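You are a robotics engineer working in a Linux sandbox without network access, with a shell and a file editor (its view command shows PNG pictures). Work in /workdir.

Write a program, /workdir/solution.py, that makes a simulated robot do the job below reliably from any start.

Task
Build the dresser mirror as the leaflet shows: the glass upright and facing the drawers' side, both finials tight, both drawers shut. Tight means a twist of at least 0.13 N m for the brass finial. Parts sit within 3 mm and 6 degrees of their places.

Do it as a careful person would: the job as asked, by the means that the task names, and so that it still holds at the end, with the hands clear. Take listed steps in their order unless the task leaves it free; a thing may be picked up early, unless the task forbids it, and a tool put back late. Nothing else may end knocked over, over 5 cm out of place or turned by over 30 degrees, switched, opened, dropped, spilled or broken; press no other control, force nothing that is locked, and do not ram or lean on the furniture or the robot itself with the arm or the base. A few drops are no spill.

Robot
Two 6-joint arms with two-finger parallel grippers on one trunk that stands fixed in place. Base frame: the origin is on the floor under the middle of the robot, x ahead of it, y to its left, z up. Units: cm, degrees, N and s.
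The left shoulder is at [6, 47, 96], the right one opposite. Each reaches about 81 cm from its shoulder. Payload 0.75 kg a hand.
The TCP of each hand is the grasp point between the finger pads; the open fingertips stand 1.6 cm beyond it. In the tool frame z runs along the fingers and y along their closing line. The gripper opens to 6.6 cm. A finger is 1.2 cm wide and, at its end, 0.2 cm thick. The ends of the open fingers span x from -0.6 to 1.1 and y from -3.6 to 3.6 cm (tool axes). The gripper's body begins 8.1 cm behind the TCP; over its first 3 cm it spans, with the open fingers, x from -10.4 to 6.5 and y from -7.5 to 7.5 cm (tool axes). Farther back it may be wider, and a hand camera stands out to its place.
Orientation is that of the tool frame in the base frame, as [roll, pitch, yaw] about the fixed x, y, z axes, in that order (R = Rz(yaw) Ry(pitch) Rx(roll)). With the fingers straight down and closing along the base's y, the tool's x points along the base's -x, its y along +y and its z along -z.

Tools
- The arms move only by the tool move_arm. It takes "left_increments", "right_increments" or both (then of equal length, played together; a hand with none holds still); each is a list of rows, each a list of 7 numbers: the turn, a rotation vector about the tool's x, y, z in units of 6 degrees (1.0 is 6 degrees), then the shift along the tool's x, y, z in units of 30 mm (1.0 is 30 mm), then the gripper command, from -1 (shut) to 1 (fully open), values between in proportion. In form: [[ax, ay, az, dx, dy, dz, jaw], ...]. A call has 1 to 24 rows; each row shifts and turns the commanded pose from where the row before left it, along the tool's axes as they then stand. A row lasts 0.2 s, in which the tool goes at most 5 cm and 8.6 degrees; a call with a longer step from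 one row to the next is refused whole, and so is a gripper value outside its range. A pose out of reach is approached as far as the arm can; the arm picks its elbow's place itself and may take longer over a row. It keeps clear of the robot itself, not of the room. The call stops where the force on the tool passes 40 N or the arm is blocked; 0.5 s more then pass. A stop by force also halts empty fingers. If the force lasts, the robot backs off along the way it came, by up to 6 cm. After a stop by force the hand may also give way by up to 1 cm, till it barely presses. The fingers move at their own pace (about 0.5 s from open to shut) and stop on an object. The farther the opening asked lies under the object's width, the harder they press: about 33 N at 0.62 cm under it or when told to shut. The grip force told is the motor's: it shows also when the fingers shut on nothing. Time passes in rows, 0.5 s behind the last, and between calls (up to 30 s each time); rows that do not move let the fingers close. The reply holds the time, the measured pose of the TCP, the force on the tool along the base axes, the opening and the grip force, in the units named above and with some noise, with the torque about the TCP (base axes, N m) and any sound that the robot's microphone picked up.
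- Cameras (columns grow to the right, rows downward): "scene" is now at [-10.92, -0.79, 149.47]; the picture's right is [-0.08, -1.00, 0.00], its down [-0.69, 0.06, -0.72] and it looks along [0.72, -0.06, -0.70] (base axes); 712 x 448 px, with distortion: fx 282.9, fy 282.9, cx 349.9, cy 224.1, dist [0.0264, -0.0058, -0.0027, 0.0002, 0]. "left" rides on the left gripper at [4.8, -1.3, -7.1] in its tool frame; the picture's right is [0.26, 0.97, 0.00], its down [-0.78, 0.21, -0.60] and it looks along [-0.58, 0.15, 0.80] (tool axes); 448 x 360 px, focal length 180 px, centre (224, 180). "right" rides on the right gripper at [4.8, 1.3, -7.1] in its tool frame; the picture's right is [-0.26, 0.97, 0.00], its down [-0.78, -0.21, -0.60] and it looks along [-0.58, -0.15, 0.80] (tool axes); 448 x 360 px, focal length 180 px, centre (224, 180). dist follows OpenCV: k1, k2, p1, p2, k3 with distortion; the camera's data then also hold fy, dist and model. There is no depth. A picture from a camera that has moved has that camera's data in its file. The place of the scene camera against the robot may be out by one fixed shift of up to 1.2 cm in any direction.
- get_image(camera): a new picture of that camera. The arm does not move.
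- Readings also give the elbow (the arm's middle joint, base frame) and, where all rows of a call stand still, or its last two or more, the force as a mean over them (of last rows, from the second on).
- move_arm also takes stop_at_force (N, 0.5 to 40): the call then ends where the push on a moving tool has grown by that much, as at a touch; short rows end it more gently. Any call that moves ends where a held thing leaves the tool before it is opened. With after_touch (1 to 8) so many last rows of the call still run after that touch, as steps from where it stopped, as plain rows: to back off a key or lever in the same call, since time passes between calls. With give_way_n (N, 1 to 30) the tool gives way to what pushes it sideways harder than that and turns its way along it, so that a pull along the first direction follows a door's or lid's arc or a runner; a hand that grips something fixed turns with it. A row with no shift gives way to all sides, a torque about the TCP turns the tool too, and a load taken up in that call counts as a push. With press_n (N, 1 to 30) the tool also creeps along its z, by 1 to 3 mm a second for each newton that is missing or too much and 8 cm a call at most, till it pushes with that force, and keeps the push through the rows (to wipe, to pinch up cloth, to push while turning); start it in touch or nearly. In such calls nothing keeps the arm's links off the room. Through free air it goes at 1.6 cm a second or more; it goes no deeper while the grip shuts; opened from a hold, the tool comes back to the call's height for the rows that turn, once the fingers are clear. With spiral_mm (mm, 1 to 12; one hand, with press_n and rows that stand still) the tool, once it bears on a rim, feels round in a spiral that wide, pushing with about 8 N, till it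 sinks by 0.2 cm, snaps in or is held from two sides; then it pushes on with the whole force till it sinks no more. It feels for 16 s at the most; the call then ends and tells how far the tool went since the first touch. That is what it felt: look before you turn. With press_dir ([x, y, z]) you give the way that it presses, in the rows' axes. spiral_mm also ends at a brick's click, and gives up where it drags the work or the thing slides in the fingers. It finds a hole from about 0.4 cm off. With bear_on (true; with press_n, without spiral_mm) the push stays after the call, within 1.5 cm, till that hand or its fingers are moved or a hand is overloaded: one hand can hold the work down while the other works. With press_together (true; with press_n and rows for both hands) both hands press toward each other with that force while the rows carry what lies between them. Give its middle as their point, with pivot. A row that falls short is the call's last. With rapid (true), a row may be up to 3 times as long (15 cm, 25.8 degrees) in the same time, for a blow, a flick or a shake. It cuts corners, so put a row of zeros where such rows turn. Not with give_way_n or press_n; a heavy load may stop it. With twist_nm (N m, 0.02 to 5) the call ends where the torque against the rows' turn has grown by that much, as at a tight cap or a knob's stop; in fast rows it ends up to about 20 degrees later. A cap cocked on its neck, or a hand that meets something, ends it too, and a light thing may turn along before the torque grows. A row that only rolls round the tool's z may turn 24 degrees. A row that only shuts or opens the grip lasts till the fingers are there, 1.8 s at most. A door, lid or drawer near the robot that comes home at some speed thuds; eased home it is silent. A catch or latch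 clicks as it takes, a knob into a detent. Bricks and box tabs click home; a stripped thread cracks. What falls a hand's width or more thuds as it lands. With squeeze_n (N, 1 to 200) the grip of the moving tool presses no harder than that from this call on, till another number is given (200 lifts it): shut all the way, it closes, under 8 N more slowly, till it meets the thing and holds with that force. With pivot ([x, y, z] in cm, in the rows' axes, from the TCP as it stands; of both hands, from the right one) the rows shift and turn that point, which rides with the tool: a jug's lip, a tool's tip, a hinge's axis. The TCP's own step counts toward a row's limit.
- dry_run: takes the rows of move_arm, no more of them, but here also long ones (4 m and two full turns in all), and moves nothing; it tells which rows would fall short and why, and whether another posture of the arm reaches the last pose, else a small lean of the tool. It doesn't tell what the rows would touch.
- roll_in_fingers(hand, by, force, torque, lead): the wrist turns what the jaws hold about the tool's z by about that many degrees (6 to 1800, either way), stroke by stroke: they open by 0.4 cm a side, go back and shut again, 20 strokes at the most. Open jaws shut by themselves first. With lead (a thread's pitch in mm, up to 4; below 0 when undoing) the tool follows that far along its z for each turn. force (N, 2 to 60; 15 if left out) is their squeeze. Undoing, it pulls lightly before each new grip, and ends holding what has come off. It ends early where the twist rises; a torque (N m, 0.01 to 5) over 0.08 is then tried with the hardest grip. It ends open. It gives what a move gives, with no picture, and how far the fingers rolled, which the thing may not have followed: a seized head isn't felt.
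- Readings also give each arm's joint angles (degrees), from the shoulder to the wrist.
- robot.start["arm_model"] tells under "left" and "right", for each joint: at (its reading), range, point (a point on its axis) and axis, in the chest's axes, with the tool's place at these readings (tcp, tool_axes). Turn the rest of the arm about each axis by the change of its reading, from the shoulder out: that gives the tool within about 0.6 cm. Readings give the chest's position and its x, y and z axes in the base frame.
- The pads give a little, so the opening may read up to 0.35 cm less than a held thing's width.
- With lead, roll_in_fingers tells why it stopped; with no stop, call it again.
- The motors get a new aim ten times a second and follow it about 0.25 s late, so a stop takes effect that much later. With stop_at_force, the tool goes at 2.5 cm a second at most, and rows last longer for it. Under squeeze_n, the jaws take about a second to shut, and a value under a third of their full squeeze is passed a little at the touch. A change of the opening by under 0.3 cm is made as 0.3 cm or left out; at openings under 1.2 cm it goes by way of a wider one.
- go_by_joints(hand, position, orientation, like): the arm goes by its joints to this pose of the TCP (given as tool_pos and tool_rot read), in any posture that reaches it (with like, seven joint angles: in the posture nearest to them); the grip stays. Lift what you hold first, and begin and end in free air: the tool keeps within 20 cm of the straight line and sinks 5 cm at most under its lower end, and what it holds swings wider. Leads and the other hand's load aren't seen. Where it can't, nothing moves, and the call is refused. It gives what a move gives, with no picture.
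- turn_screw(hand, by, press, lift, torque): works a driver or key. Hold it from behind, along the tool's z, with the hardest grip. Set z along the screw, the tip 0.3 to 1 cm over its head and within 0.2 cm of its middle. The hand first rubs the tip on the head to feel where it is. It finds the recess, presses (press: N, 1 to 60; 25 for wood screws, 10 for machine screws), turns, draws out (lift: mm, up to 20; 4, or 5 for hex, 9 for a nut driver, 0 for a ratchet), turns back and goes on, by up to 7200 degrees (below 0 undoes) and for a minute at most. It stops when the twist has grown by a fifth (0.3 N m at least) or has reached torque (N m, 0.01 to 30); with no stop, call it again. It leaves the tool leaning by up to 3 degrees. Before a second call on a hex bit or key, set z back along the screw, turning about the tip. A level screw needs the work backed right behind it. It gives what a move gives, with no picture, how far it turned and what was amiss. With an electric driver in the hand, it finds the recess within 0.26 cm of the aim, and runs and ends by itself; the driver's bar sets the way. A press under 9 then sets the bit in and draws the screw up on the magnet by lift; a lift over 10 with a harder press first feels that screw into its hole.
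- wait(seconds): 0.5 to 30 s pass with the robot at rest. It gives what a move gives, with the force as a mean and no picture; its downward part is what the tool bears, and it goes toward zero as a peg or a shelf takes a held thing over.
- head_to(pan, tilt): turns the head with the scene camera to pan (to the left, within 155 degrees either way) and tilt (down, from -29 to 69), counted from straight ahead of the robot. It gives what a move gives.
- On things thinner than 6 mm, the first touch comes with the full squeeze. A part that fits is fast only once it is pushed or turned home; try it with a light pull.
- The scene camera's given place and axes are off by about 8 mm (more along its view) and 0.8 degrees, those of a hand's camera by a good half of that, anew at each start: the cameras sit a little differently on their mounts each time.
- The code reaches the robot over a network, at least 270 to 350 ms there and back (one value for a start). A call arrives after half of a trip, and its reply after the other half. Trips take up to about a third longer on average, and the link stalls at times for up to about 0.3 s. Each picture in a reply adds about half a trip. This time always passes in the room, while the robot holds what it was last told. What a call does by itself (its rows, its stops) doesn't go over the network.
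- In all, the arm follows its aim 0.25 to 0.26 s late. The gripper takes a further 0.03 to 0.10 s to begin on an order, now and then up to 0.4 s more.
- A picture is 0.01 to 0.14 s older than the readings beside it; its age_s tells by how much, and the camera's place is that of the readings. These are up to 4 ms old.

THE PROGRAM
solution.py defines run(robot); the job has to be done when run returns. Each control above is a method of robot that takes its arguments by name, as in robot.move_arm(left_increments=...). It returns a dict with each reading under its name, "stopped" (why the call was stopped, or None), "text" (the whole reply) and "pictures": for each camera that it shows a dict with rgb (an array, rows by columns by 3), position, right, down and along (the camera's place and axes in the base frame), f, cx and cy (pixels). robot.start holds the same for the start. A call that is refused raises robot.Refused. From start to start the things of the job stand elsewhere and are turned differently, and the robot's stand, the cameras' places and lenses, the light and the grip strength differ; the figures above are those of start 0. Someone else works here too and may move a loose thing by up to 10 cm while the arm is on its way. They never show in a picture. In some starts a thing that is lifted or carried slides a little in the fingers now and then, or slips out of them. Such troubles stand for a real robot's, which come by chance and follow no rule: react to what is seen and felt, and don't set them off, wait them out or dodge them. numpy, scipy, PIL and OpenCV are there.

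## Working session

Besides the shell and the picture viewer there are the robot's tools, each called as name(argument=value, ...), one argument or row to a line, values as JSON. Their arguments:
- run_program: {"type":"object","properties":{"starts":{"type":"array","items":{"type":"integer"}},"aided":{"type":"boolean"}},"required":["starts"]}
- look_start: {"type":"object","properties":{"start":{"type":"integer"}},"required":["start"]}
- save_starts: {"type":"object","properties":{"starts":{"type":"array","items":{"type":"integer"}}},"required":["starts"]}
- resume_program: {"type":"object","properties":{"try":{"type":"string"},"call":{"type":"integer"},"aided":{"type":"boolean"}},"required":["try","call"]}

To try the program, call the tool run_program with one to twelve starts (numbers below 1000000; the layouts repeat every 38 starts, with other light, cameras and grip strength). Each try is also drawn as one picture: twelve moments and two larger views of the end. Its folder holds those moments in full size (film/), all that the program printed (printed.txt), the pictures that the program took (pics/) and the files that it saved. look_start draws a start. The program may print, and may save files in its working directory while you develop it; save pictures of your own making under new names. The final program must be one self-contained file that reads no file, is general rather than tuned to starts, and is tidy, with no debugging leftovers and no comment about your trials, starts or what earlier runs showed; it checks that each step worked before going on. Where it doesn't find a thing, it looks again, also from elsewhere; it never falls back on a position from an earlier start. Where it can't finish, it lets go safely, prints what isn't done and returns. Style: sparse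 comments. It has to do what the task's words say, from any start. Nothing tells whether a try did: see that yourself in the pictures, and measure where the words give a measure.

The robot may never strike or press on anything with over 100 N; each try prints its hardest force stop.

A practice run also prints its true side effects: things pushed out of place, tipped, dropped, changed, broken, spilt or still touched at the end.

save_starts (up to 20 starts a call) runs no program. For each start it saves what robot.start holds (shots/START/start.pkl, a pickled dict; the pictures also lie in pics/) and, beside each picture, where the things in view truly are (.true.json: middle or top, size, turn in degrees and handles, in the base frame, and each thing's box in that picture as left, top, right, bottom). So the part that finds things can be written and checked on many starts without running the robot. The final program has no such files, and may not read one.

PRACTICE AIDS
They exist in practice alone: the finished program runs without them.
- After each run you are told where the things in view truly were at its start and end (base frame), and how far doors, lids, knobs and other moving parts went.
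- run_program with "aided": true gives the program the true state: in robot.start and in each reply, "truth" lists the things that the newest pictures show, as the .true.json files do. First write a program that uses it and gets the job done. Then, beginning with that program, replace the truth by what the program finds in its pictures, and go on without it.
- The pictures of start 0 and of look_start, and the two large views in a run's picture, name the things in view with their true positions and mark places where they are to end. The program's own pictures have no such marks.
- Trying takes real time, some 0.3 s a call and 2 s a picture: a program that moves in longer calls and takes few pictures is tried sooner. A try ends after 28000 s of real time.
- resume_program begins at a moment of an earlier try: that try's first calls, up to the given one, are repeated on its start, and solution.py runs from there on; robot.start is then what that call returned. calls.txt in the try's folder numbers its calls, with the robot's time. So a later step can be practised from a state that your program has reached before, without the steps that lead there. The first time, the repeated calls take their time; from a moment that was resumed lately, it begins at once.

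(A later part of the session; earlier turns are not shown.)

```bash
cd /workdir/dev; ls; wc -l src/*; cat mk.sh; cat ex10.py; cat src/a_geometry.py src/b_solids.py src/c_parts.py
```

```text
base0.py
ex1.py
ex10.py
ex2.py
ex3.py
ex4.py
ex5.py
ex6.py
ex7.py
ex8.py
ex9.py
fitdev.py
fpar.json
hooks.py
kin.py
lib.py
mk.sh
mont.py
mounts.npy
off.py
par.json
par.py
res.sh
sheet.py
src
  128 src/a_geometry.py
   99 src/b_solids.py
   80 src/c_parts.py
   70 src/d_robot.py
  132 src/e_vision.py
  201 src/f_belief.py
  149 src/g_arm.py
  140 src/h_space.py
  160 src/i_world.py
  192 src/j_find.py
  145 src/k_grasp.py
  172 src/m_skills.py
   86 src/n_plinth.py
  208 src/p_build.py
 1962 total
#!/bin/sh
cd /workdir/dev; cat src/*.py hooks.py "$@" > ../solution.py; python3 -m py_compile ../solution.py && echo built; date
def job(w):
    if not w.board.known: w.find_board()
    troubles=0
    while troubles<4:
        try:
            w.regain(); checkpoint(w,'step')
            if not w.step(): break
        except Trouble as e:
            troubles+=1; say('TROUBLE',e); print(DEV['calls'],str(e)[:70])
def run(robot): guarded(robot,job)
"""Builds the dresser mirror: uprights, mirror, crest rail, finials, drawers.

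Parts are found by fitting solid models to the edges in the pictures. One Kalman filter holds the
parts' poses together with the errors of the arms and cameras. Units: cm, N, radians.
"""
import collections
import itertools
import math

import cv2
import numpy as np
from scipy import ndimage
from scipy.sparse import csgraph
from scipy.spatial.transform import Rotation

DEG = math.pi / 180
X, Y, Z = np.eye(3)


# ---------------------------------------------------------------- geometry

def norm(v):
    return float(np.linalg.norm(v))


def unit(v):
    return np.asarray(v, float) / norm(v)


def rot(v):
    return cv2.Rodrigues(np.asarray(v, float))[0]


def rotvec(R):
    return Rotation.from_matrix(R).as_rotvec()


def pose(R=None, p=(0, 0, 0)):
    T = np.eye(4)
    if R is not None:
        T[:3, :3] = R
    T[:3, 3] = p
    return T


def shift(x=0.0, y=0.0, z=0.0):
    return pose(None, (x, y, z))


def turn(axis, angle):
    return pose(rot(np.asarray(axis, float) * angle))


def inv(T):
    out = np.zeros(T.shape)
    out[..., :3, :3] = np.swapaxes(T[..., :3, :3], -1, -2)
    out[..., :3, 3:] = -out[..., :3, :3] @ T[..., :3, 3:]
    out[..., 3, 3] = 1
    return out


def apply(T, points):
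    """One point or an array of points under one pose or an array of poses."""
    points = np.asarray(points, float)
    offset = T[..., :3, 3] if points.ndim == 1 else T[..., None, :3, 3]
    return points @ np.swapaxes(T[..., :3, :3], -1, -2) + offset


def frame(z, x):
    """Rotation with the given z axis and its x axis as near to x as can be."""
    z = unit(z)
    x = unit(np.asarray(x, float) - z * np.dot(x, z))
    return np.column_stack([x, np.cross(z, x), z])


def nudged(T, d):
    """T shifted by d[:3] and turned about its own origin by d[3:], both along the outer axes."""
    return pose(rot(d[3:]) @ T[:3, :3], T[:3, 3] + d[:3])


def gap(A, B):
    """The nudge that takes A to B."""
    return np.concatenate([B[:3, 3] - A[:3, 3], rotvec(B[:3, :3] @ A[:3, :3].T)])


def blend(A, B, t):
    return nudged(A, gap(A, B) * t)


def angle_between(a, b):
    return math.acos(np.clip(np.dot(unit(a), unit(b)), -1, 1))


def heading(v):
    return math.atan2(v[1], v[0])


def wrap(a):
    return (a + math.pi) % (2 * math.pi) - math.pi


def skew(v):
    return np.array([[0, -v[2], v[1]], [v[2], 0, -v[0]], [-v[1], v[0], 0]])


def adjoint(T):
    """Maps a small shift and turn along T's own axes to a twist about the base's origin."""
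    R = T[:3, :3]
    return np.block([[R, skew(T[:3, 3]) @ R], [np.zeros((3, 3)), R]])


def spins(axis, angles):
    """Poses that turn about axis number 0, 1 or 2 by each of the angles."""
    angles = np.asarray(angles, float)
    T = np.tile(np.eye(4), angles.shape + (1, 1))
    i, j = (axis + 1) % 3, (axis + 2) % 3
    T[..., i, i] = T[..., j, j] = np.cos(angles)
    T[..., j, i] = np.sin(angles)
    T[..., i, j] = -T[..., j, i]
    return T


def shifts(points):
    T = np.tile(np.eye(4), np.shape(points)[:-1] + (1, 1))
    T[..., :3, 3] = points
    return T




# ---------------------------------------------------------------- solid models

NOTHING, WOOD, PALE, BRASS, BOARD, TABLE, HOLE, GLASS, ROBOT = range(9)


class Solid:
    """Convex body between two matching rings of corners."""

    def __init__(self, a, b, material):
        a, b = np.asarray(a, float), np.asarray(b, float)
        n = len(a)
        self.material = material
        self.corners = np.vstack([a, b])
        self.centre = self.corners.mean(0)
        self.radius = np.linalg.norm(self.corners - self.centre, axis=1).max()
        a2, b2 = np.roll(a, -1, 0), np.roll(b, -1, 0)
        normals = np.vstack([np.cross(a2 - b, b2 - a), np.cross(a, a2).sum(0), np.cross(b, b2).sum(0)])
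        normals /= np.linalg.norm(normals, axis=1, keepdims=True)
        anchors = np.vstack([(a + a2 + b + b2) / 4, a[:1], b[:1]])
        self.normals = normals * np.sign(((anchors - self.centre) * normals).sum(1))[:, None]
        self.offsets = (self.normals * anchors).sum(1)
        self.edges = [e for i in range(n) for e in
                      ((a[i], b[i], i, (i - 1) % n), (a[i], a2[i], i, n), (b[i], b2[i], i, n + 1))]


def box(x0, x1, y0, y1, z0, z1, material, taper=0.0):
    def ring(z, d):
        return [(x0 + d, y0 + d, z), (x1 - d, y0 + d, z), (x1 - d, y1 - d, z), (x0 + d, y1 - d, z)]
    return [Solid(ring(z0, 0), ring(z1, taper), material)]


def lathe(profile, material, at=np.eye(4), sides=16):
    t = np.arange(sides) * 2 * math.pi / sides
    rings = [apply(at, np.column_stack([r * np.cos(t), r * np.sin(t), np.full(sides, z)])) for z, r in profile]
    return [Solid(a, b, material) for a, b in zip(rings, rings[1:])]


def arch(half, thick, base, side, top, material):
    """Board standing in the xz plane whose top is a circular arc."""
    rise = top - side
    r = (half * half + rise * rise) / (2 * rise)
    outline = [(x, top - r + math.sqrt(r * r - x * x)) for x in np.linspace(-half, half, 11)]
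    outline += [(half, base), (-half, base)]
    return [Solid(*[[(x, y, z) for x, z in outline] for y in (-thick / 2, thick / 2)], material)]


class Shape:
    """Solids with points strung along their edges."""

    def __init__(self, solids, spacing=0.2):
        self.solids = solids
        self.corners = np.vstack([s.corners for s in solids])
        self.low, self.high = self.corners.min(0), self.corners.max(0)
        rows = []
        for s in solids:
            for p, q, f, g in s.edges:
                n = max(1, round(norm(q - p) / spacing + 0.013))
                t = (np.arange(n)[:, None] + 0.5) / n
                rest = np.concatenate([unit(q - p), s.normals[f], s.normals[g]])
                rows.append(np.hstack([p + t * (q - p), np.tile(rest, (n, 1))]))
        self.points, self.tangents, self.face_a, self.face_b = np.split(np.vstack(rows), 4, axis=1)
        self.sharp = (self.face_a * self.face_b).sum(1) < 0.8

    def outline(self, eye):
        """Indices of the points on creases or on the silhouette, as seen from eye."""
        a = ((eye - self.points) * self.face_a).sum(1) > 0
        b = ((eye - self.points) * self.face_b).sum(1) > 0
        return np.flatnonzero((a != b) | (a & self.sharp))

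    def depth_inside(self, points):
        """How far each point lies inside the shape; negative outside."""
        return np.max([(s.offsets - points @ s.normals.T).min(1) for s in self.solids], axis=0)


def cast(items, eye, rays):
    """Distance, material, normal and item number of what each unit ray from eye meets first."""
    n = len(rays)
    depth, material, normal, owner = np.full(n, 1e4), np.zeros(n, int), np.zeros((n, 3)), np.full(n, -1)
    for k, (shape, T) in enumerate(items):
        o, d = apply(inv(T), eye), rays @ T[:3, :3]
        for s in shape.solids:
            c = s.centre - o
            reach = c @ c - s.radius ** 2
            i = np.flatnonzero(d @ c > math.sqrt(reach)) if reach > 0 else np.arange(n)
            if not len(i):
                continue
            slope = d[i] @ s.normals.T
            slope[slope == 0] = 1e-12
            t = (s.offsets - s.normals @ o) / slope
            entering = np.where(slope < 0, t, -1e9)
            face = entering.argmax(1)
            near = entering[np.arange(len(i)), face]
            hit = (near > 0) & (near < np.where(slope > 0, t, 1e9).min(1)) & (near < depth[i])
            i = i[hit]
            depth[i], material[i], owner[i] = near[hit], s.material, k
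            normal[i] = s.normals[face[hit]] @ T[:3, :3].T
    return depth, material, normal, owner
# ---------------------------------------------------------------- the kit

PLINTH_TOP, UPRIGHT_LENGTH, TENON, STUD, RAIL_BASE = 5.8, 16.5, 2.0, 2.4, 1.1
MORTISE_X, MORTISE_Y, GROOVE_END, PIN_Z = 8.8, 1.2, 8.72, 7.38
DRAWER_X, DRAWER_Z, DRAWER_LENGTH, PLINTH_FRONT = 3.5, 1.35, 8.6, -5.2
FINIAL_BELT, BOARD_THICKNESS = 2.1, 0.9
BLOCKS = (25.03, 11.5)
BOTH = (-1, 1)


def plinth_solids():
    solids = box(-11.2, 11.2, -5.2, 5.2, 0.16, PLINTH_TOP, WOOD)
    for s in BOTH:
        x = s * MORTISE_X
        solids += box(x - 0.73, x + 0.73, MORTISE_Y - 0.73, MORTISE_Y + 0.73, 5.79, 5.805, HOLE)
        solids += box(s * 0.55, s * 6.47, -5.205, -5.19, 1.33, 4.77, HOLE)
    return solids


def upright_solids():
    """Origin at the tenon's shoulder, groove toward +x."""
    solids = box(-1.1, 1.1, -1, 1, 0, GROOVE_END, WOOD) + box(-1.1, 0.52, -1, 1, GROOVE_END, UPRIGHT_LENGTH, WOOD)
    for s in BOTH:
        solids += box(0.52, 1.1, s * 0.42, s, GROOVE_END, UPRIGHT_LENGTH, WOOD)
    solids += box(-0.73, 0.73, -0.73, 0.73, 0, -TENON, PALE, taper=0.05)
    return solids + lathe([(UPRIGHT_LENGTH, 0.26), (UPRIGHT_LENGTH + STUD, 0.26)], BRASS, sides=12)


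def mirror_solids():
    """Origin at the middle of the lower edge, glass toward -y."""
    solids = arch(6.02, 1.28, 11.95, 13.04, 14.2, WOOD) + box(-6.02, 6.02, -0.65, 0.65, 0.1, 1.26, WOOD)
    solids += box(-6.02, 6.02, -0.1, 0, 1.26, 11.95, GLASS) + box(-6.02, 6.02, 0, 0.1, 1.26, 11.95, GLASS)
    for s in BOTH:
        solids += box(s * 6.02, s * 7.19, -0.7, 0.7, 0, 13.18, WOOD)
        solids += lathe([(7.19, 0.26), (8.2, 0.26)], BRASS, shift(z=PIN_Z) @ turn(Y, s * 90 * DEG), 12)
    return solids


def rail_solids():
    solids = box(-10.4, 10.4, -1.2, 1.2, 0, RAIL_BASE, WOOD) + arch(4.91, 1.16, 1.05, RAIL_BASE, 3.6, WOOD)
    for s in BOTH:
        solids += lathe([(-0.005, 0.38), (RAIL_BASE + 0.005, 0.38)], HOLE, shift(s * MORTISE_X), 12)
    return solids


def drawer_solids():
    """Origin at the bottom behind the front panel, box toward +y."""
    solids = box(-3.2, 3.2, -0.6, 0, 0, 3.6, WOOD) + box(-2.74, 2.74, 0, DRAWER_LENGTH, 0, 0.4, PALE)
    solids += box(-2.74, 2.74, DRAWER_LENGTH - 0.4, DRAWER_LENGTH, 0, 3.1, PALE)
    for s in BOTH:
        solids += box(s * 2.34, s * 2.74, 0, DRAWER_LENGTH, 0, 3.1, PALE)
    knob = [(0, 0.25), (0.45, 0.25), (1.05, 0.6), (1.5, 0.52)]
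    return solids + lathe(knob, BRASS, shift(0, -0.6, 1.82) @ turn(X, 90 * DEG), 12)


def finial_solids():
    """Origin in the middle of the foot."""
    body = [(0, 0.9), (0.35, 0.9), (0.7, 0.6), (1.55, 1.2), (2.65, 1.2), (3.0, 0.75), (3.25, 0.25), (3.5, 0.35),
            (3.7, 0.12)]
    return lathe(body, BRASS, sides=20) + lathe([(-0.005, 0.28), (0.01, 0.28)], HOLE, sides=12)


def board_solids():
    """Origin in the middle of the top, x along it to the robot's right."""
    solids = box(-37, 37, -16, 16, -BOARD_THICKNESS, 0, BOARD)
    for x in (-29, -19):
        solids += box(x - 0.5, x + 0.5, -13, -3, 0, 0.8, PALE)
    for s, t in itertools.product(BOTH, BOTH):
        x = BLOCKS[0] + 5 * s
        solids += box(x - 0.8, x + 0.8, BLOCKS[1] + 0.75 * t, BLOCKS[1] + 1.96 * t, 0, 1.6, PALE)
    for x in (27, 33):
        solids += lathe([(0, 0.27), (1.0, 0.27)], PALE, shift(x, -9), 12)
    return solids


SHAPES = {"plinth": Shape(plinth_solids()), "upright": Shape(upright_solids()), "mirror": Shape(mirror_solids()),
          "rail": Shape(rail_solids()), "drawer": Shape(drawer_solids()), "finial": Shape(finial_solids(), 0.1),
          "board": Shape(board_solids(), 0.3)}
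```

```bash
cd /workdir/dev; cat src/d_robot.py src/f_belief.py src/g_arm.py
```

```text
# ---------------------------------------------------------------- the robot's build

SIDES = {"left": 1, "right": -1}
LOWER = np.radians([-175, -104, 2, -175, -105, -175])
UPPER = np.radians([175, 70, 178, 175, 126, 175])
SHOULDER, ELBOW, FOREARM, HAND = np.array([6.0, 47.0, 96.0]), np.array([5.955, 0, 30.0]), 30.0, 19.975
FLANGE = pose(rot(Y * 90 * DEG), (HAND, 0, 0))
FULL_OPENING = 6.6


def links(side, q):
    """Frames behind the six joints and the tool's frame, for one or many sets of joint angles."""
    q = np.moveaxis(np.asarray(q, float), -1, 0)
    steps = [shift(*SHOULDER * (1, side, 1)) @ spins(2, -side * q[0]), spins(1, q[1]),
             shift(*ELBOW) @ spins(1, q[2] - 90 * DEG), shift(FOREARM) @ spins(0, -side * q[3]),
             spins(1, q[4]), spins(0, -side * q[5]), FLANGE]
    return list(itertools.accumulate(steps, np.matmul))


def forward(side, q):
    return links(side, q)[-1]


def inverse(side, T):
    """Joint angles with the wrist bent forward, for one or many tool poses; NaN where out of reach."""
    w = T[..., :3, 3] - HAND * T[..., :3, 2] - SHOULDER * (1, side, 1)
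    yaw, out, up = np.arctan2(w[..., 1], w[..., 0]), np.hypot(w[..., 0], w[..., 1]), w[..., 2]
    upper, span = norm(ELBOW), np.hypot(out, up)
    cosine = (upper ** 2 + span ** 2 - FOREARM ** 2) / (2 * upper * span)
    lean = np.arctan2(out, up) - np.arccos(np.clip(cosine, -1, 1))
    slope = np.arctan2(out - upper * np.sin(lean), up - upper * np.cos(lean))
    shoulder = lean - math.atan2(ELBOW[0], ELBOW[2])
    M = inv(spins(2, yaw) @ spins(1, slope - 90 * DEG)) @ T @ inv(FLANGE)
    q = np.stack([-side * yaw, shoulder, slope - shoulder, -side * np.arctan2(M[..., 1, 0], -M[..., 2, 0]),
                  np.arccos(np.clip(M[..., 0, 0], -1, 1)), -side * np.arctan2(M[..., 0, 1], M[..., 0, 2])], axis=-1)
    return np.where((cosine < 1)[..., None], q, np.nan)


def screws(side, q):
    """Twist of the tool about the base's origin for each joint, as columns."""
    frames = links(side, q)
    axes = np.array([sign * T[:3, k] for T, k, sign in zip(frames, (2, 1, 1, 0, 1, 0), (-side, 1, 1, -side, 1, -side))])
    return np.hstack([np.cross([T[:3, 3] for T in frames[:6]], axes), axes]).T


def camera_mount(side):
    return pose(frame([-0.5765, 0.153 * side, 0.803], [0.256 * side, 0.9665, 0]), (4.84, -1.22 * side, -7.14))


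def finger_shape(s):
    """The finger on side s of the tool's y, with the jaws shut."""
    tip = [(0.15, -0.11 * s, 1.94), (0.81, -0.11 * s, 1.65), (0.81, 0.01 * s, 1.65), (0.15, 0.01 * s, 1.94)]
    root = [(-1.82, 0.43 * s, -3.5), (1.83, 0.43 * s, -3.5), (1.83, 2.34 * s, -3.5), (-1.82, 2.34 * s, -3.5)]
    return Shape([Solid(tip, root, ROBOT)])


def knuckle_shape(s):
    side_view = [(-1.9, -3.2), (1.8, -3.2), (2.4, -4.4), (2.5, -5.2), (2.2, -8.1), (-2.4, -8.1), (-2.4, -5.4)]
    return Shape([Solid(*[[(x, s * y, z) for x, z in side_view] for y in (0.35, 2.7)], ROBOT)], 10)


FINGERS = {s: finger_shape(s) for s in BOTH}
KNUCKLES = {s: knuckle_shape(s) for s in BOTH}
HAND_BOXES = [(-2.7, 2.7, -7.5, 7.5, -11.1, -8.1), (2.7, 6.5, -3.2, 3.2, -10.5, -6.2),
              (-11.5, -2.7, -2.3, 2.3, -15, -9.0), (-2.7, 2.7, -2.7, 2.7, -22, -11.1)]
FOREARM_BOX, UPPER_ARM_BOX = (-32, 2, -3.5, 3.5, -3.5, 3.5), (-3, 8, -4, 4, -3, 33)
HAND_SHAPE = Shape([s for b in HAND_BOXES for s in box(*b, ROBOT)], 10)
FOREARM_SHAPE = Shape(box(*FOREARM_BOX, ROBOT), 10)


# ---------------------------------------------------------------- what is known, and how well

def spread6(cm, degrees):
    return np.concatenate([np.broadcast_to(cm, 3), np.broadcast_to(degrees, 3) * DEG])


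class Belief:
    """Joint covariance of the nodes, which keep their own means."""

    def __init__(self):
        self.P, self.nodes = np.zeros((0, 0)), []

    def enrol(self, node, sd):
        n = len(self.P)
        self.P = np.pad(self.P, (0, len(sd)))
        self.P[n:, n:] = np.diag(np.square(sd))
        self.nodes.append(node)
        return slice(n, n + len(sd))

    def save(self):
        return self.P.copy(), [node.mean for node in self.nodes]

    def restore(self, saved, step=None):
        self.P = saved[0].copy()
        for node, mean in zip(self.nodes, saved[1]):
            node.mean = mean
            if step is not None:
                node.nudge(step[node.slot])

    def remap(self, slot, rows, noise=0):
        """The errors in slot become rows times all errors, plus new noise."""
        F = np.eye(len(self.P))
        F[slot] = rows
        self.P = F @ self.P @ F.T
        self.P[slot, slot] += noise

    def select(self, slot):
        return np.eye(len(self.P))[slot]


class Frame:
    """An uncertain pose on a parent, or in the base frame."""

    def __init__(self, belief, parent, mean, sd):
        self.belief, self.parent, self.mean = belief, parent, mean
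        self.slot = belief.enrol(self, sd)

    def pose(self):
        return self.parent.pose() @ self.mean if self.parent else self.mean

    def jacobian(self):
        own = adjoint(self.pose()) @ self.belief.select(self.slot)
        return own + self.parent.jacobian() if self.parent else own

    def nudge(self, d):
        self.mean = self.mean @ pose(rot(d[3:]), d[:3])

    def attach(self, parent):
        T = self.pose()
        self.belief.remap(self.slot, adjoint(inv(T)) @ (self.jacobian() - parent.jacobian()))
        self.parent, self.mean = parent, inv(parent.pose()) @ T

    def turn_over(self, T):
        """Takes T, a pose in which the thing looks the same, for its pose."""
        step = inv(self.pose()) @ T
        self.belief.remap(self.slot, adjoint(inv(step)) @ self.belief.select(self.slot))
        self.mean = self.mean @ step

    def loosen(self, sd, axes=np.eye(4), keep=np.ones(6)):
        """Adds doubt along axes given in the frame itself; where keep is 0 the old doubt is dropped."""
        A = adjoint(axes)
        rows = A @ np.diag(keep) @ adjoint(inv(axes)) @ self.belief.select(self.slot)
        self.belief.remap(self.slot, rows, A @ np.diag(np.square(sd)) @ A.T)

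    def reset(self, parent, mean, sd, axes=np.eye(4)):
        self.parent, self.mean = parent, mean
        self.loosen(sd, axes, np.zeros(6))


class Joints:
    """An arm's true tool pose: its readings plus lasting and passing errors of the joints."""

    LASTING = np.radians([1.3, 0.4, 0.6, 2.8, 1.0, 2.5])
    PASSING = np.radians([0.12, 0.12, 0.2, 0.25, 0.25, 0.25])

    def __init__(self, belief, side):
        self.belief, self.side, self.mean, self.read = belief, side, np.zeros(12), None
        self.slot = belief.enrol(self, np.concatenate([self.LASTING, self.PASSING]))

    def error(self):
        return self.mean[:6] + self.mean[6:]

    def angles(self):
        return self.read + self.error()

    def pose(self):
        return forward(self.side, self.angles())

    def jacobian(self):
        return np.tile(screws(self.side, self.angles()), 2) @ self.belief.select(self.slot)

    def nudge(self, d):
        self.mean = self.mean + d

    def take_reading(self, q):
        if self.read is not None:
            fade = math.exp(-np.abs(q - self.read).sum() / (60 * DEG))
            keep = np.repeat([1, fade], 6)
            noise = np.concatenate([np.zeros(6), self.PASSING ** 2 * (1 - fade ** 2)])
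            self.belief.remap(self.slot, keep[:, None] * self.belief.select(self.slot), np.diag(noise))
            self.mean = self.mean * keep
        self.read = q


Support = collections.namedtuple("Support", "share amount merit")


class Fit:
    """Moves the belief to where the outlines of some frames lie on the edges of one picture."""

    def __init__(self, picture, camera, placed, frames):
        self.picture, self.camera, self.placed, self.belief = picture, camera, placed, camera.belief
        self.saved, self.frames, self.support = self.belief.save(), frames, {}
        self.step = np.zeros(len(self.belief.P))
        self.trace()
        if self.outlines and self.search():
            self.trace()
        for spread in (2.0, 1.3, 0.9):
            self.refine(spread)
        self.trace()
        for spread in (0.9, 0.7, 0.7):
            information = self.refine(spread)
        P = self.belief.P @ np.linalg.inv(np.eye(len(self.step)) + information @ self.belief.P)
        self.belief.P = (P + P.T) / 2

    def undo(self):
        self.belief.restore(self.saved)

    def trace(self):
        frames, items = self.placed()
        C = self.camera.pose()
        found = {f: Outline(self.picture, C, items, frames.index(f)) for f in self.frames}
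        self.outlines = {f: o for f, o in found.items() if len(o.points) >= 8}

    def linearise(self, f):
        C, points = self.camera.pose(), apply(f.pose(), self.outlines[f].points)
        return (points, self.picture.project(C, points), self.picture.pixel_jacobian(C, points),
                f.jacobian() - self.camera.jacobian())

    def search(self):
        """Random search along the directions in which the doubt moves the outlines by a pixel or more."""
        rng = np.random.default_rng(0)
        values, vectors = np.linalg.eigh(self.belief.P)
        root = vectors * np.sqrt(np.maximum(values, 0))
        shares = np.sqrt([len(o.points) for o in self.outlines.values()])
        columns = []
        for (f, o), share in zip(self.outlines.items(), shares / shares.sum()):
            _, uv, G, D = self.linearise(f)
            i = rng.permutation(len(uv))[:int(300 * share) + 1]
            columns.append((uv[i], G[i] @ D @ root, o.direction[i], o.normal[i], o.hue[i]))
        uv, A, *kind = [np.concatenate(c) for c in zip(*columns)]
        _, sizes, axes = np.linalg.svd(A.reshape(-1, A.shape[2]) / math.sqrt(len(uv)), full_matrices=False)
        if sizes[0] < 1.2:
            return False
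        axes = axes[:8][sizes[:8] > 0.4]
        A = A @ axes.T

        def score(z):
            return self.picture.evidence(uv + np.tensordot(z, A, (1, 2)), *kind).mean(1) - 0.004 * (z ** 2).sum(1)

        z = 1.2 * rng.normal(size=(4000, len(axes)))
        for width in (0.4, 0.25, 0.15, 0.08, 0.04):
            z = z[np.argsort(-score(z))[:40]]
            z = np.vstack([z, np.repeat(z, 30, 0) + width * rng.normal(size=(1200, len(axes)))])
        self.step = root @ axes.T @ z[score(z).argmax()]
        self.belief.restore(self.saved, self.step)
        return True

    def refine(self, spread):
        n, C = len(self.step), self.camera.pose()
        information, pull, self.support = np.zeros((n, n)), np.zeros(n), {}
        for f, o in self.outlines.items():
            points, uv, G, D = self.linearise(f)
            J = np.einsum("ni,nij->nj", o.normal, G)
            offset, weight = self.picture.nearest_edge(uv, o.normal, o.hue, spread)
            self.support[f] = Support(np.average(weight > 0.1, weights=o.clearness), o.clearness.sum(),
                                      (self.picture.evidence(uv, o.direction, o.normal, o.hue) - 0.3).sum())
            JW = J.T * weight / (1 + (1.5 * offset / spread) ** 2) / spread ** 2
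            # The edges of one part share their errors, so many points must not make it too sure.
            middle = points.mean(0)
            distance = norm(middle - C[:3, 3])
            shared = adjoint(pose(C[:3, :3], middle)) * spread6(distance * np.array([0.2, 0.2, 0.45]) / self.picture.f, 0.12)
            damping = np.linalg.inv(np.eye(6) + JW @ J @ shared @ shared.T)
            information += D.T @ damping @ JW @ J @ D
            pull += D.T @ damping @ JW @ (offset + J @ D @ self.step)
        P = self.belief.P
        self.step = P @ np.linalg.solve(np.eye(n) + information @ P, pull)
        self.belief.restore(self.saved, self.step)
        return information


# ---------------------------------------------------------------- moving the arms

SAG = np.radians([0, 0.48, 0.3, 1.5, 0.8, 0])
FRICTION = np.radians([0.12, 0.32, 0.3, 0.13, 0.18, 0.1])
LOAD_FRICTION = np.radians([0, 0.28, 0, 0, 0, 0])


class Trouble(Exception):
    """A step could not be planned or did not work."""


class Arm:
    """Steers one arm by true joint angles, making up for its sag and friction."""

    def __init__(self, world, name):
        self.world, self.name, self.side = world, name, SIDES[name]
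        belief = world.belief
        self.joints = Joints(belief, self.side)
        self.camera = Frame(belief, self.joints, camera_mount(self.side), spread6(0.3, 0.45))
        self.fingers = {s: Frame(belief, self.joints, np.eye(4), spread6((0.001, 0.02, 0.001), 0.001)) for s in BOTH}
        self.aim, self.lead, self.trim = None, np.zeros(6), np.zeros((2, 6))
        self.jaw = self.opening = FULL_OPENING
        self.held = self.grasp = self.force = self.squeeze = None

    def take_reading(self, reply):
        R = Rotation.from_euler("xyz", reply[self.name + "_tool_rot"], degrees=True).as_matrix()
        coarse = np.radians(np.delete(reply[self.name + "_joint angles"], 2))
        fine = inverse(self.side, pose(R, reply[self.name + "_tool_pos"]))
        self.joints.take_reading(fine if np.abs(fine - coarse).max() < 1.5 * DEG else coarse)
        self.opening, self.squeeze = reply[self.name + "_grip_width"], reply[self.name + "_finger_force"]
        self.force = np.array(reply[self.name + "_contact_force"])
        for s, finger in self.fingers.items():
            finger.mean = shift(y=s * self.opening / 2)
        if self.aim is None:
            self.aim = self.joints.read - self.yielding(self.joints.read)[0]

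    def angles(self):
        return self.joints.angles()

    def pose(self):
        return self.joints.pose()

    def hull(self, q):
        """Boxes round the arm and what it holds, at one or many sets of joint angles."""
        groups = [arm_boxes(self.side, q, max(self.opening, self.jaw))]
        if self.held:
            groups.append(moved(forward(self.side, q) @ self.held.mean, self.held.boxes))
        return joined(groups)

    def yielding(self, q):
        """How far each joint sags under gravity, and how far it trails for friction."""
        frames, S = links(self.side, q), screws(self.side, q)
        load = np.zeros(6)
        for joints, mass, point in ((2, 0.5, frames[2][:3, 3]), (3, 0.5, frames[3][:3, 3]),
                                    (6, 1.0, apply(frames[6], (0, 0, -10)))):
            load[:joints] -= mass / 30 * (S[2] + np.cross(S[3:].T, point)[:, 2])[:joints]
        return SAG * load, FRICTION + LOAD_FRICTION * np.abs(load)

    def rows_to(self, aim):
        """Rows that take the command to these joint angles."""
        step = inv(forward(self.side, self.aim)) @ forward(self.side, aim)
        turned = rotvec(step[:3, :3])
        if norm(turned) > 8.4 * DEG or norm(step[:3, 3]) > 4.9:
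            return self.rows_to((self.aim + aim) / 2) + self.rows_to(aim)
        self.aim = aim
        return [[*(turned / (6 * DEG)).tolist(), *(step[:3, 3] / 3).tolist(), 2 * self.jaw / FULL_OPENING - 1]]

    def follow(self, path, still=0, **options):
        """Plays true joint angles, one set a row. Returns why the robot stopped early, or None."""
        rows, turning_point = [], self.joints.read
        for q in np.asarray(path) - self.joints.error():
            moves = (np.abs(q - turning_point) > 0.05 * DEG) | ((q - turning_point) * self.lead > 0)
            self.lead = np.where(moves, np.sign(q - turning_point), self.lead)
            self.trim *= math.exp(-np.abs(q - turning_point).sum() / (90 * DEG))
            turning_point = np.where(moves, q, turning_point)
            sag, friction = self.yielding(q)
            rows += self.rows_to(q - sag + self.lead * friction + np.where(self.lead > 0, *self.trim))
        return self.play(rows + self.rows_to(self.aim) * still, **options)

    def play(self, rows, **options):
        for i in range(0, len(rows), 24):
            reply = self.world.call("move_arm", **{self.name + "_increments": rows[i:i + 24]}, **options)
            if reply["stopped"]:
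                self.aim = self.joints.read
                return reply["stopped"]
        return None

    def learn(self, target, gain):
        """Remembers some of how far the joints have missed target in free air, and returns that miss."""
        miss = np.clip(target - self.angles(), -DEG, DEG)
        self.trim += gain * miss * np.where(np.array([self.lead > 0, self.lead <= 0]), 1, 0.5)
        return miss

    def settle(self, target, tolerance, point=(0, 0, 0), tries=4):
        """Corrects the joints until a point of the tool lies within tolerance (one, or one for each tool axis)."""
        to_goal = inv(forward(self.side, target))
        for _ in range(tries):
            miss = self.learn(target, 0.5)
            if norm((apply(to_goal @ self.pose(), point) - point) / tolerance) < 1 and np.abs(miss).max() < DEG:
                break
            self.follow([target - miss * 0.6, target - miss * 0.2, target], still=1)

    def paced(self, corners, cm=4.2, degrees=7.5):
        """Rows along straight pieces in joint space, starting and ending gently."""
        q = np.vstack([np.linspace(a, b, 12, endpoint=False) for a, b in zip(corners, corners[1:])] + [corners[-1]])
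        T = forward(self.side, q)
        turned = Rotation.from_matrix((inv(T[:-1]) @ T[1:])[:, :3, :3]).magnitude()
        cost = np.max([np.linalg.norm(np.diff(T[:, :3, 3], axis=0), axis=1) / cm, turned / (degrees * DEG),
                       np.abs(np.diff(q, axis=0)).max(1) / (1.5 * degrees * DEG)], axis=0)
        way = np.concatenate([[0], np.cumsum(cost + 1e-9)])
        count = math.ceil(way[-1] + 2.5)
        speed = np.minimum(1, np.minimum(np.arange(1, count + 1) / 3, np.arange(count, 0, -1) / 4))
        marks = np.cumsum(speed) / speed.sum() * way[-1]
        return np.column_stack([np.interp(marks, way, column) for column in q.T])

    def line(self, goal, cm=1.0, degrees=5.0, start=None):
        """Rows of true joint angles along the straight way to a tool pose."""
        start = self.pose() if start is None else start
        d = gap(start, goal)
        count = math.ceil(max(norm(d[:3]) / cm, norm(d[3:]) / (degrees * DEG), 1))
        marks = [*(np.arange(1, count + 1) - 0.35) / count, 1]
        path = inverse(self.side, np.array([nudged(start, d * t) for t in marks]))
        if np.isnan(path).any() or np.abs(np.diff(np.vstack([inverse(self.side, start), path]), axis=0)).max() > 1:
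            raise Trouble(f"the {self.name} arm cannot reach along its way")
        return path

    def press(self, direction, force, rows=2, **options):
        """Creeps along a direction of the base frame until it pushes with that force."""
        turned = inverse(self.side, shift(*0.1 * direction) @ self.pose()) - self.angles()
        along = unit((inv(forward(self.side, self.aim)) @ forward(self.side, self.aim + turned))[:3, 3])
        before, aim = self.joints.read, self.aim
        if not self.play(self.rows_to(aim) * rows, press_n=force, press_dir=along.tolist(), **options):
            self.drift(before, aim)

    def drift(self, before, aim):
        """After the robot has steered by itself: takes the command to have shifted as the tool has."""
        start, end = forward(self.side, before), forward(self.side, self.joints.read)
        self.aim = inverse(self.side, shift(*end[:3, 3] - start[:3, 3]) @ forward(self.side, aim))
        if np.isnan(self.aim).any():
            self.aim = self.joints.read

    def holds(self):
        return self.held is not None and self.opening > max(0.12, self.grasp.width - 0.7)

    def set_jaw(self, opening, **options):
        self.jaw = float(np.clip(opening, 0, FULL_OPENING))
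        self.play(self.rows_to(self.aim) * 2, **options)
```

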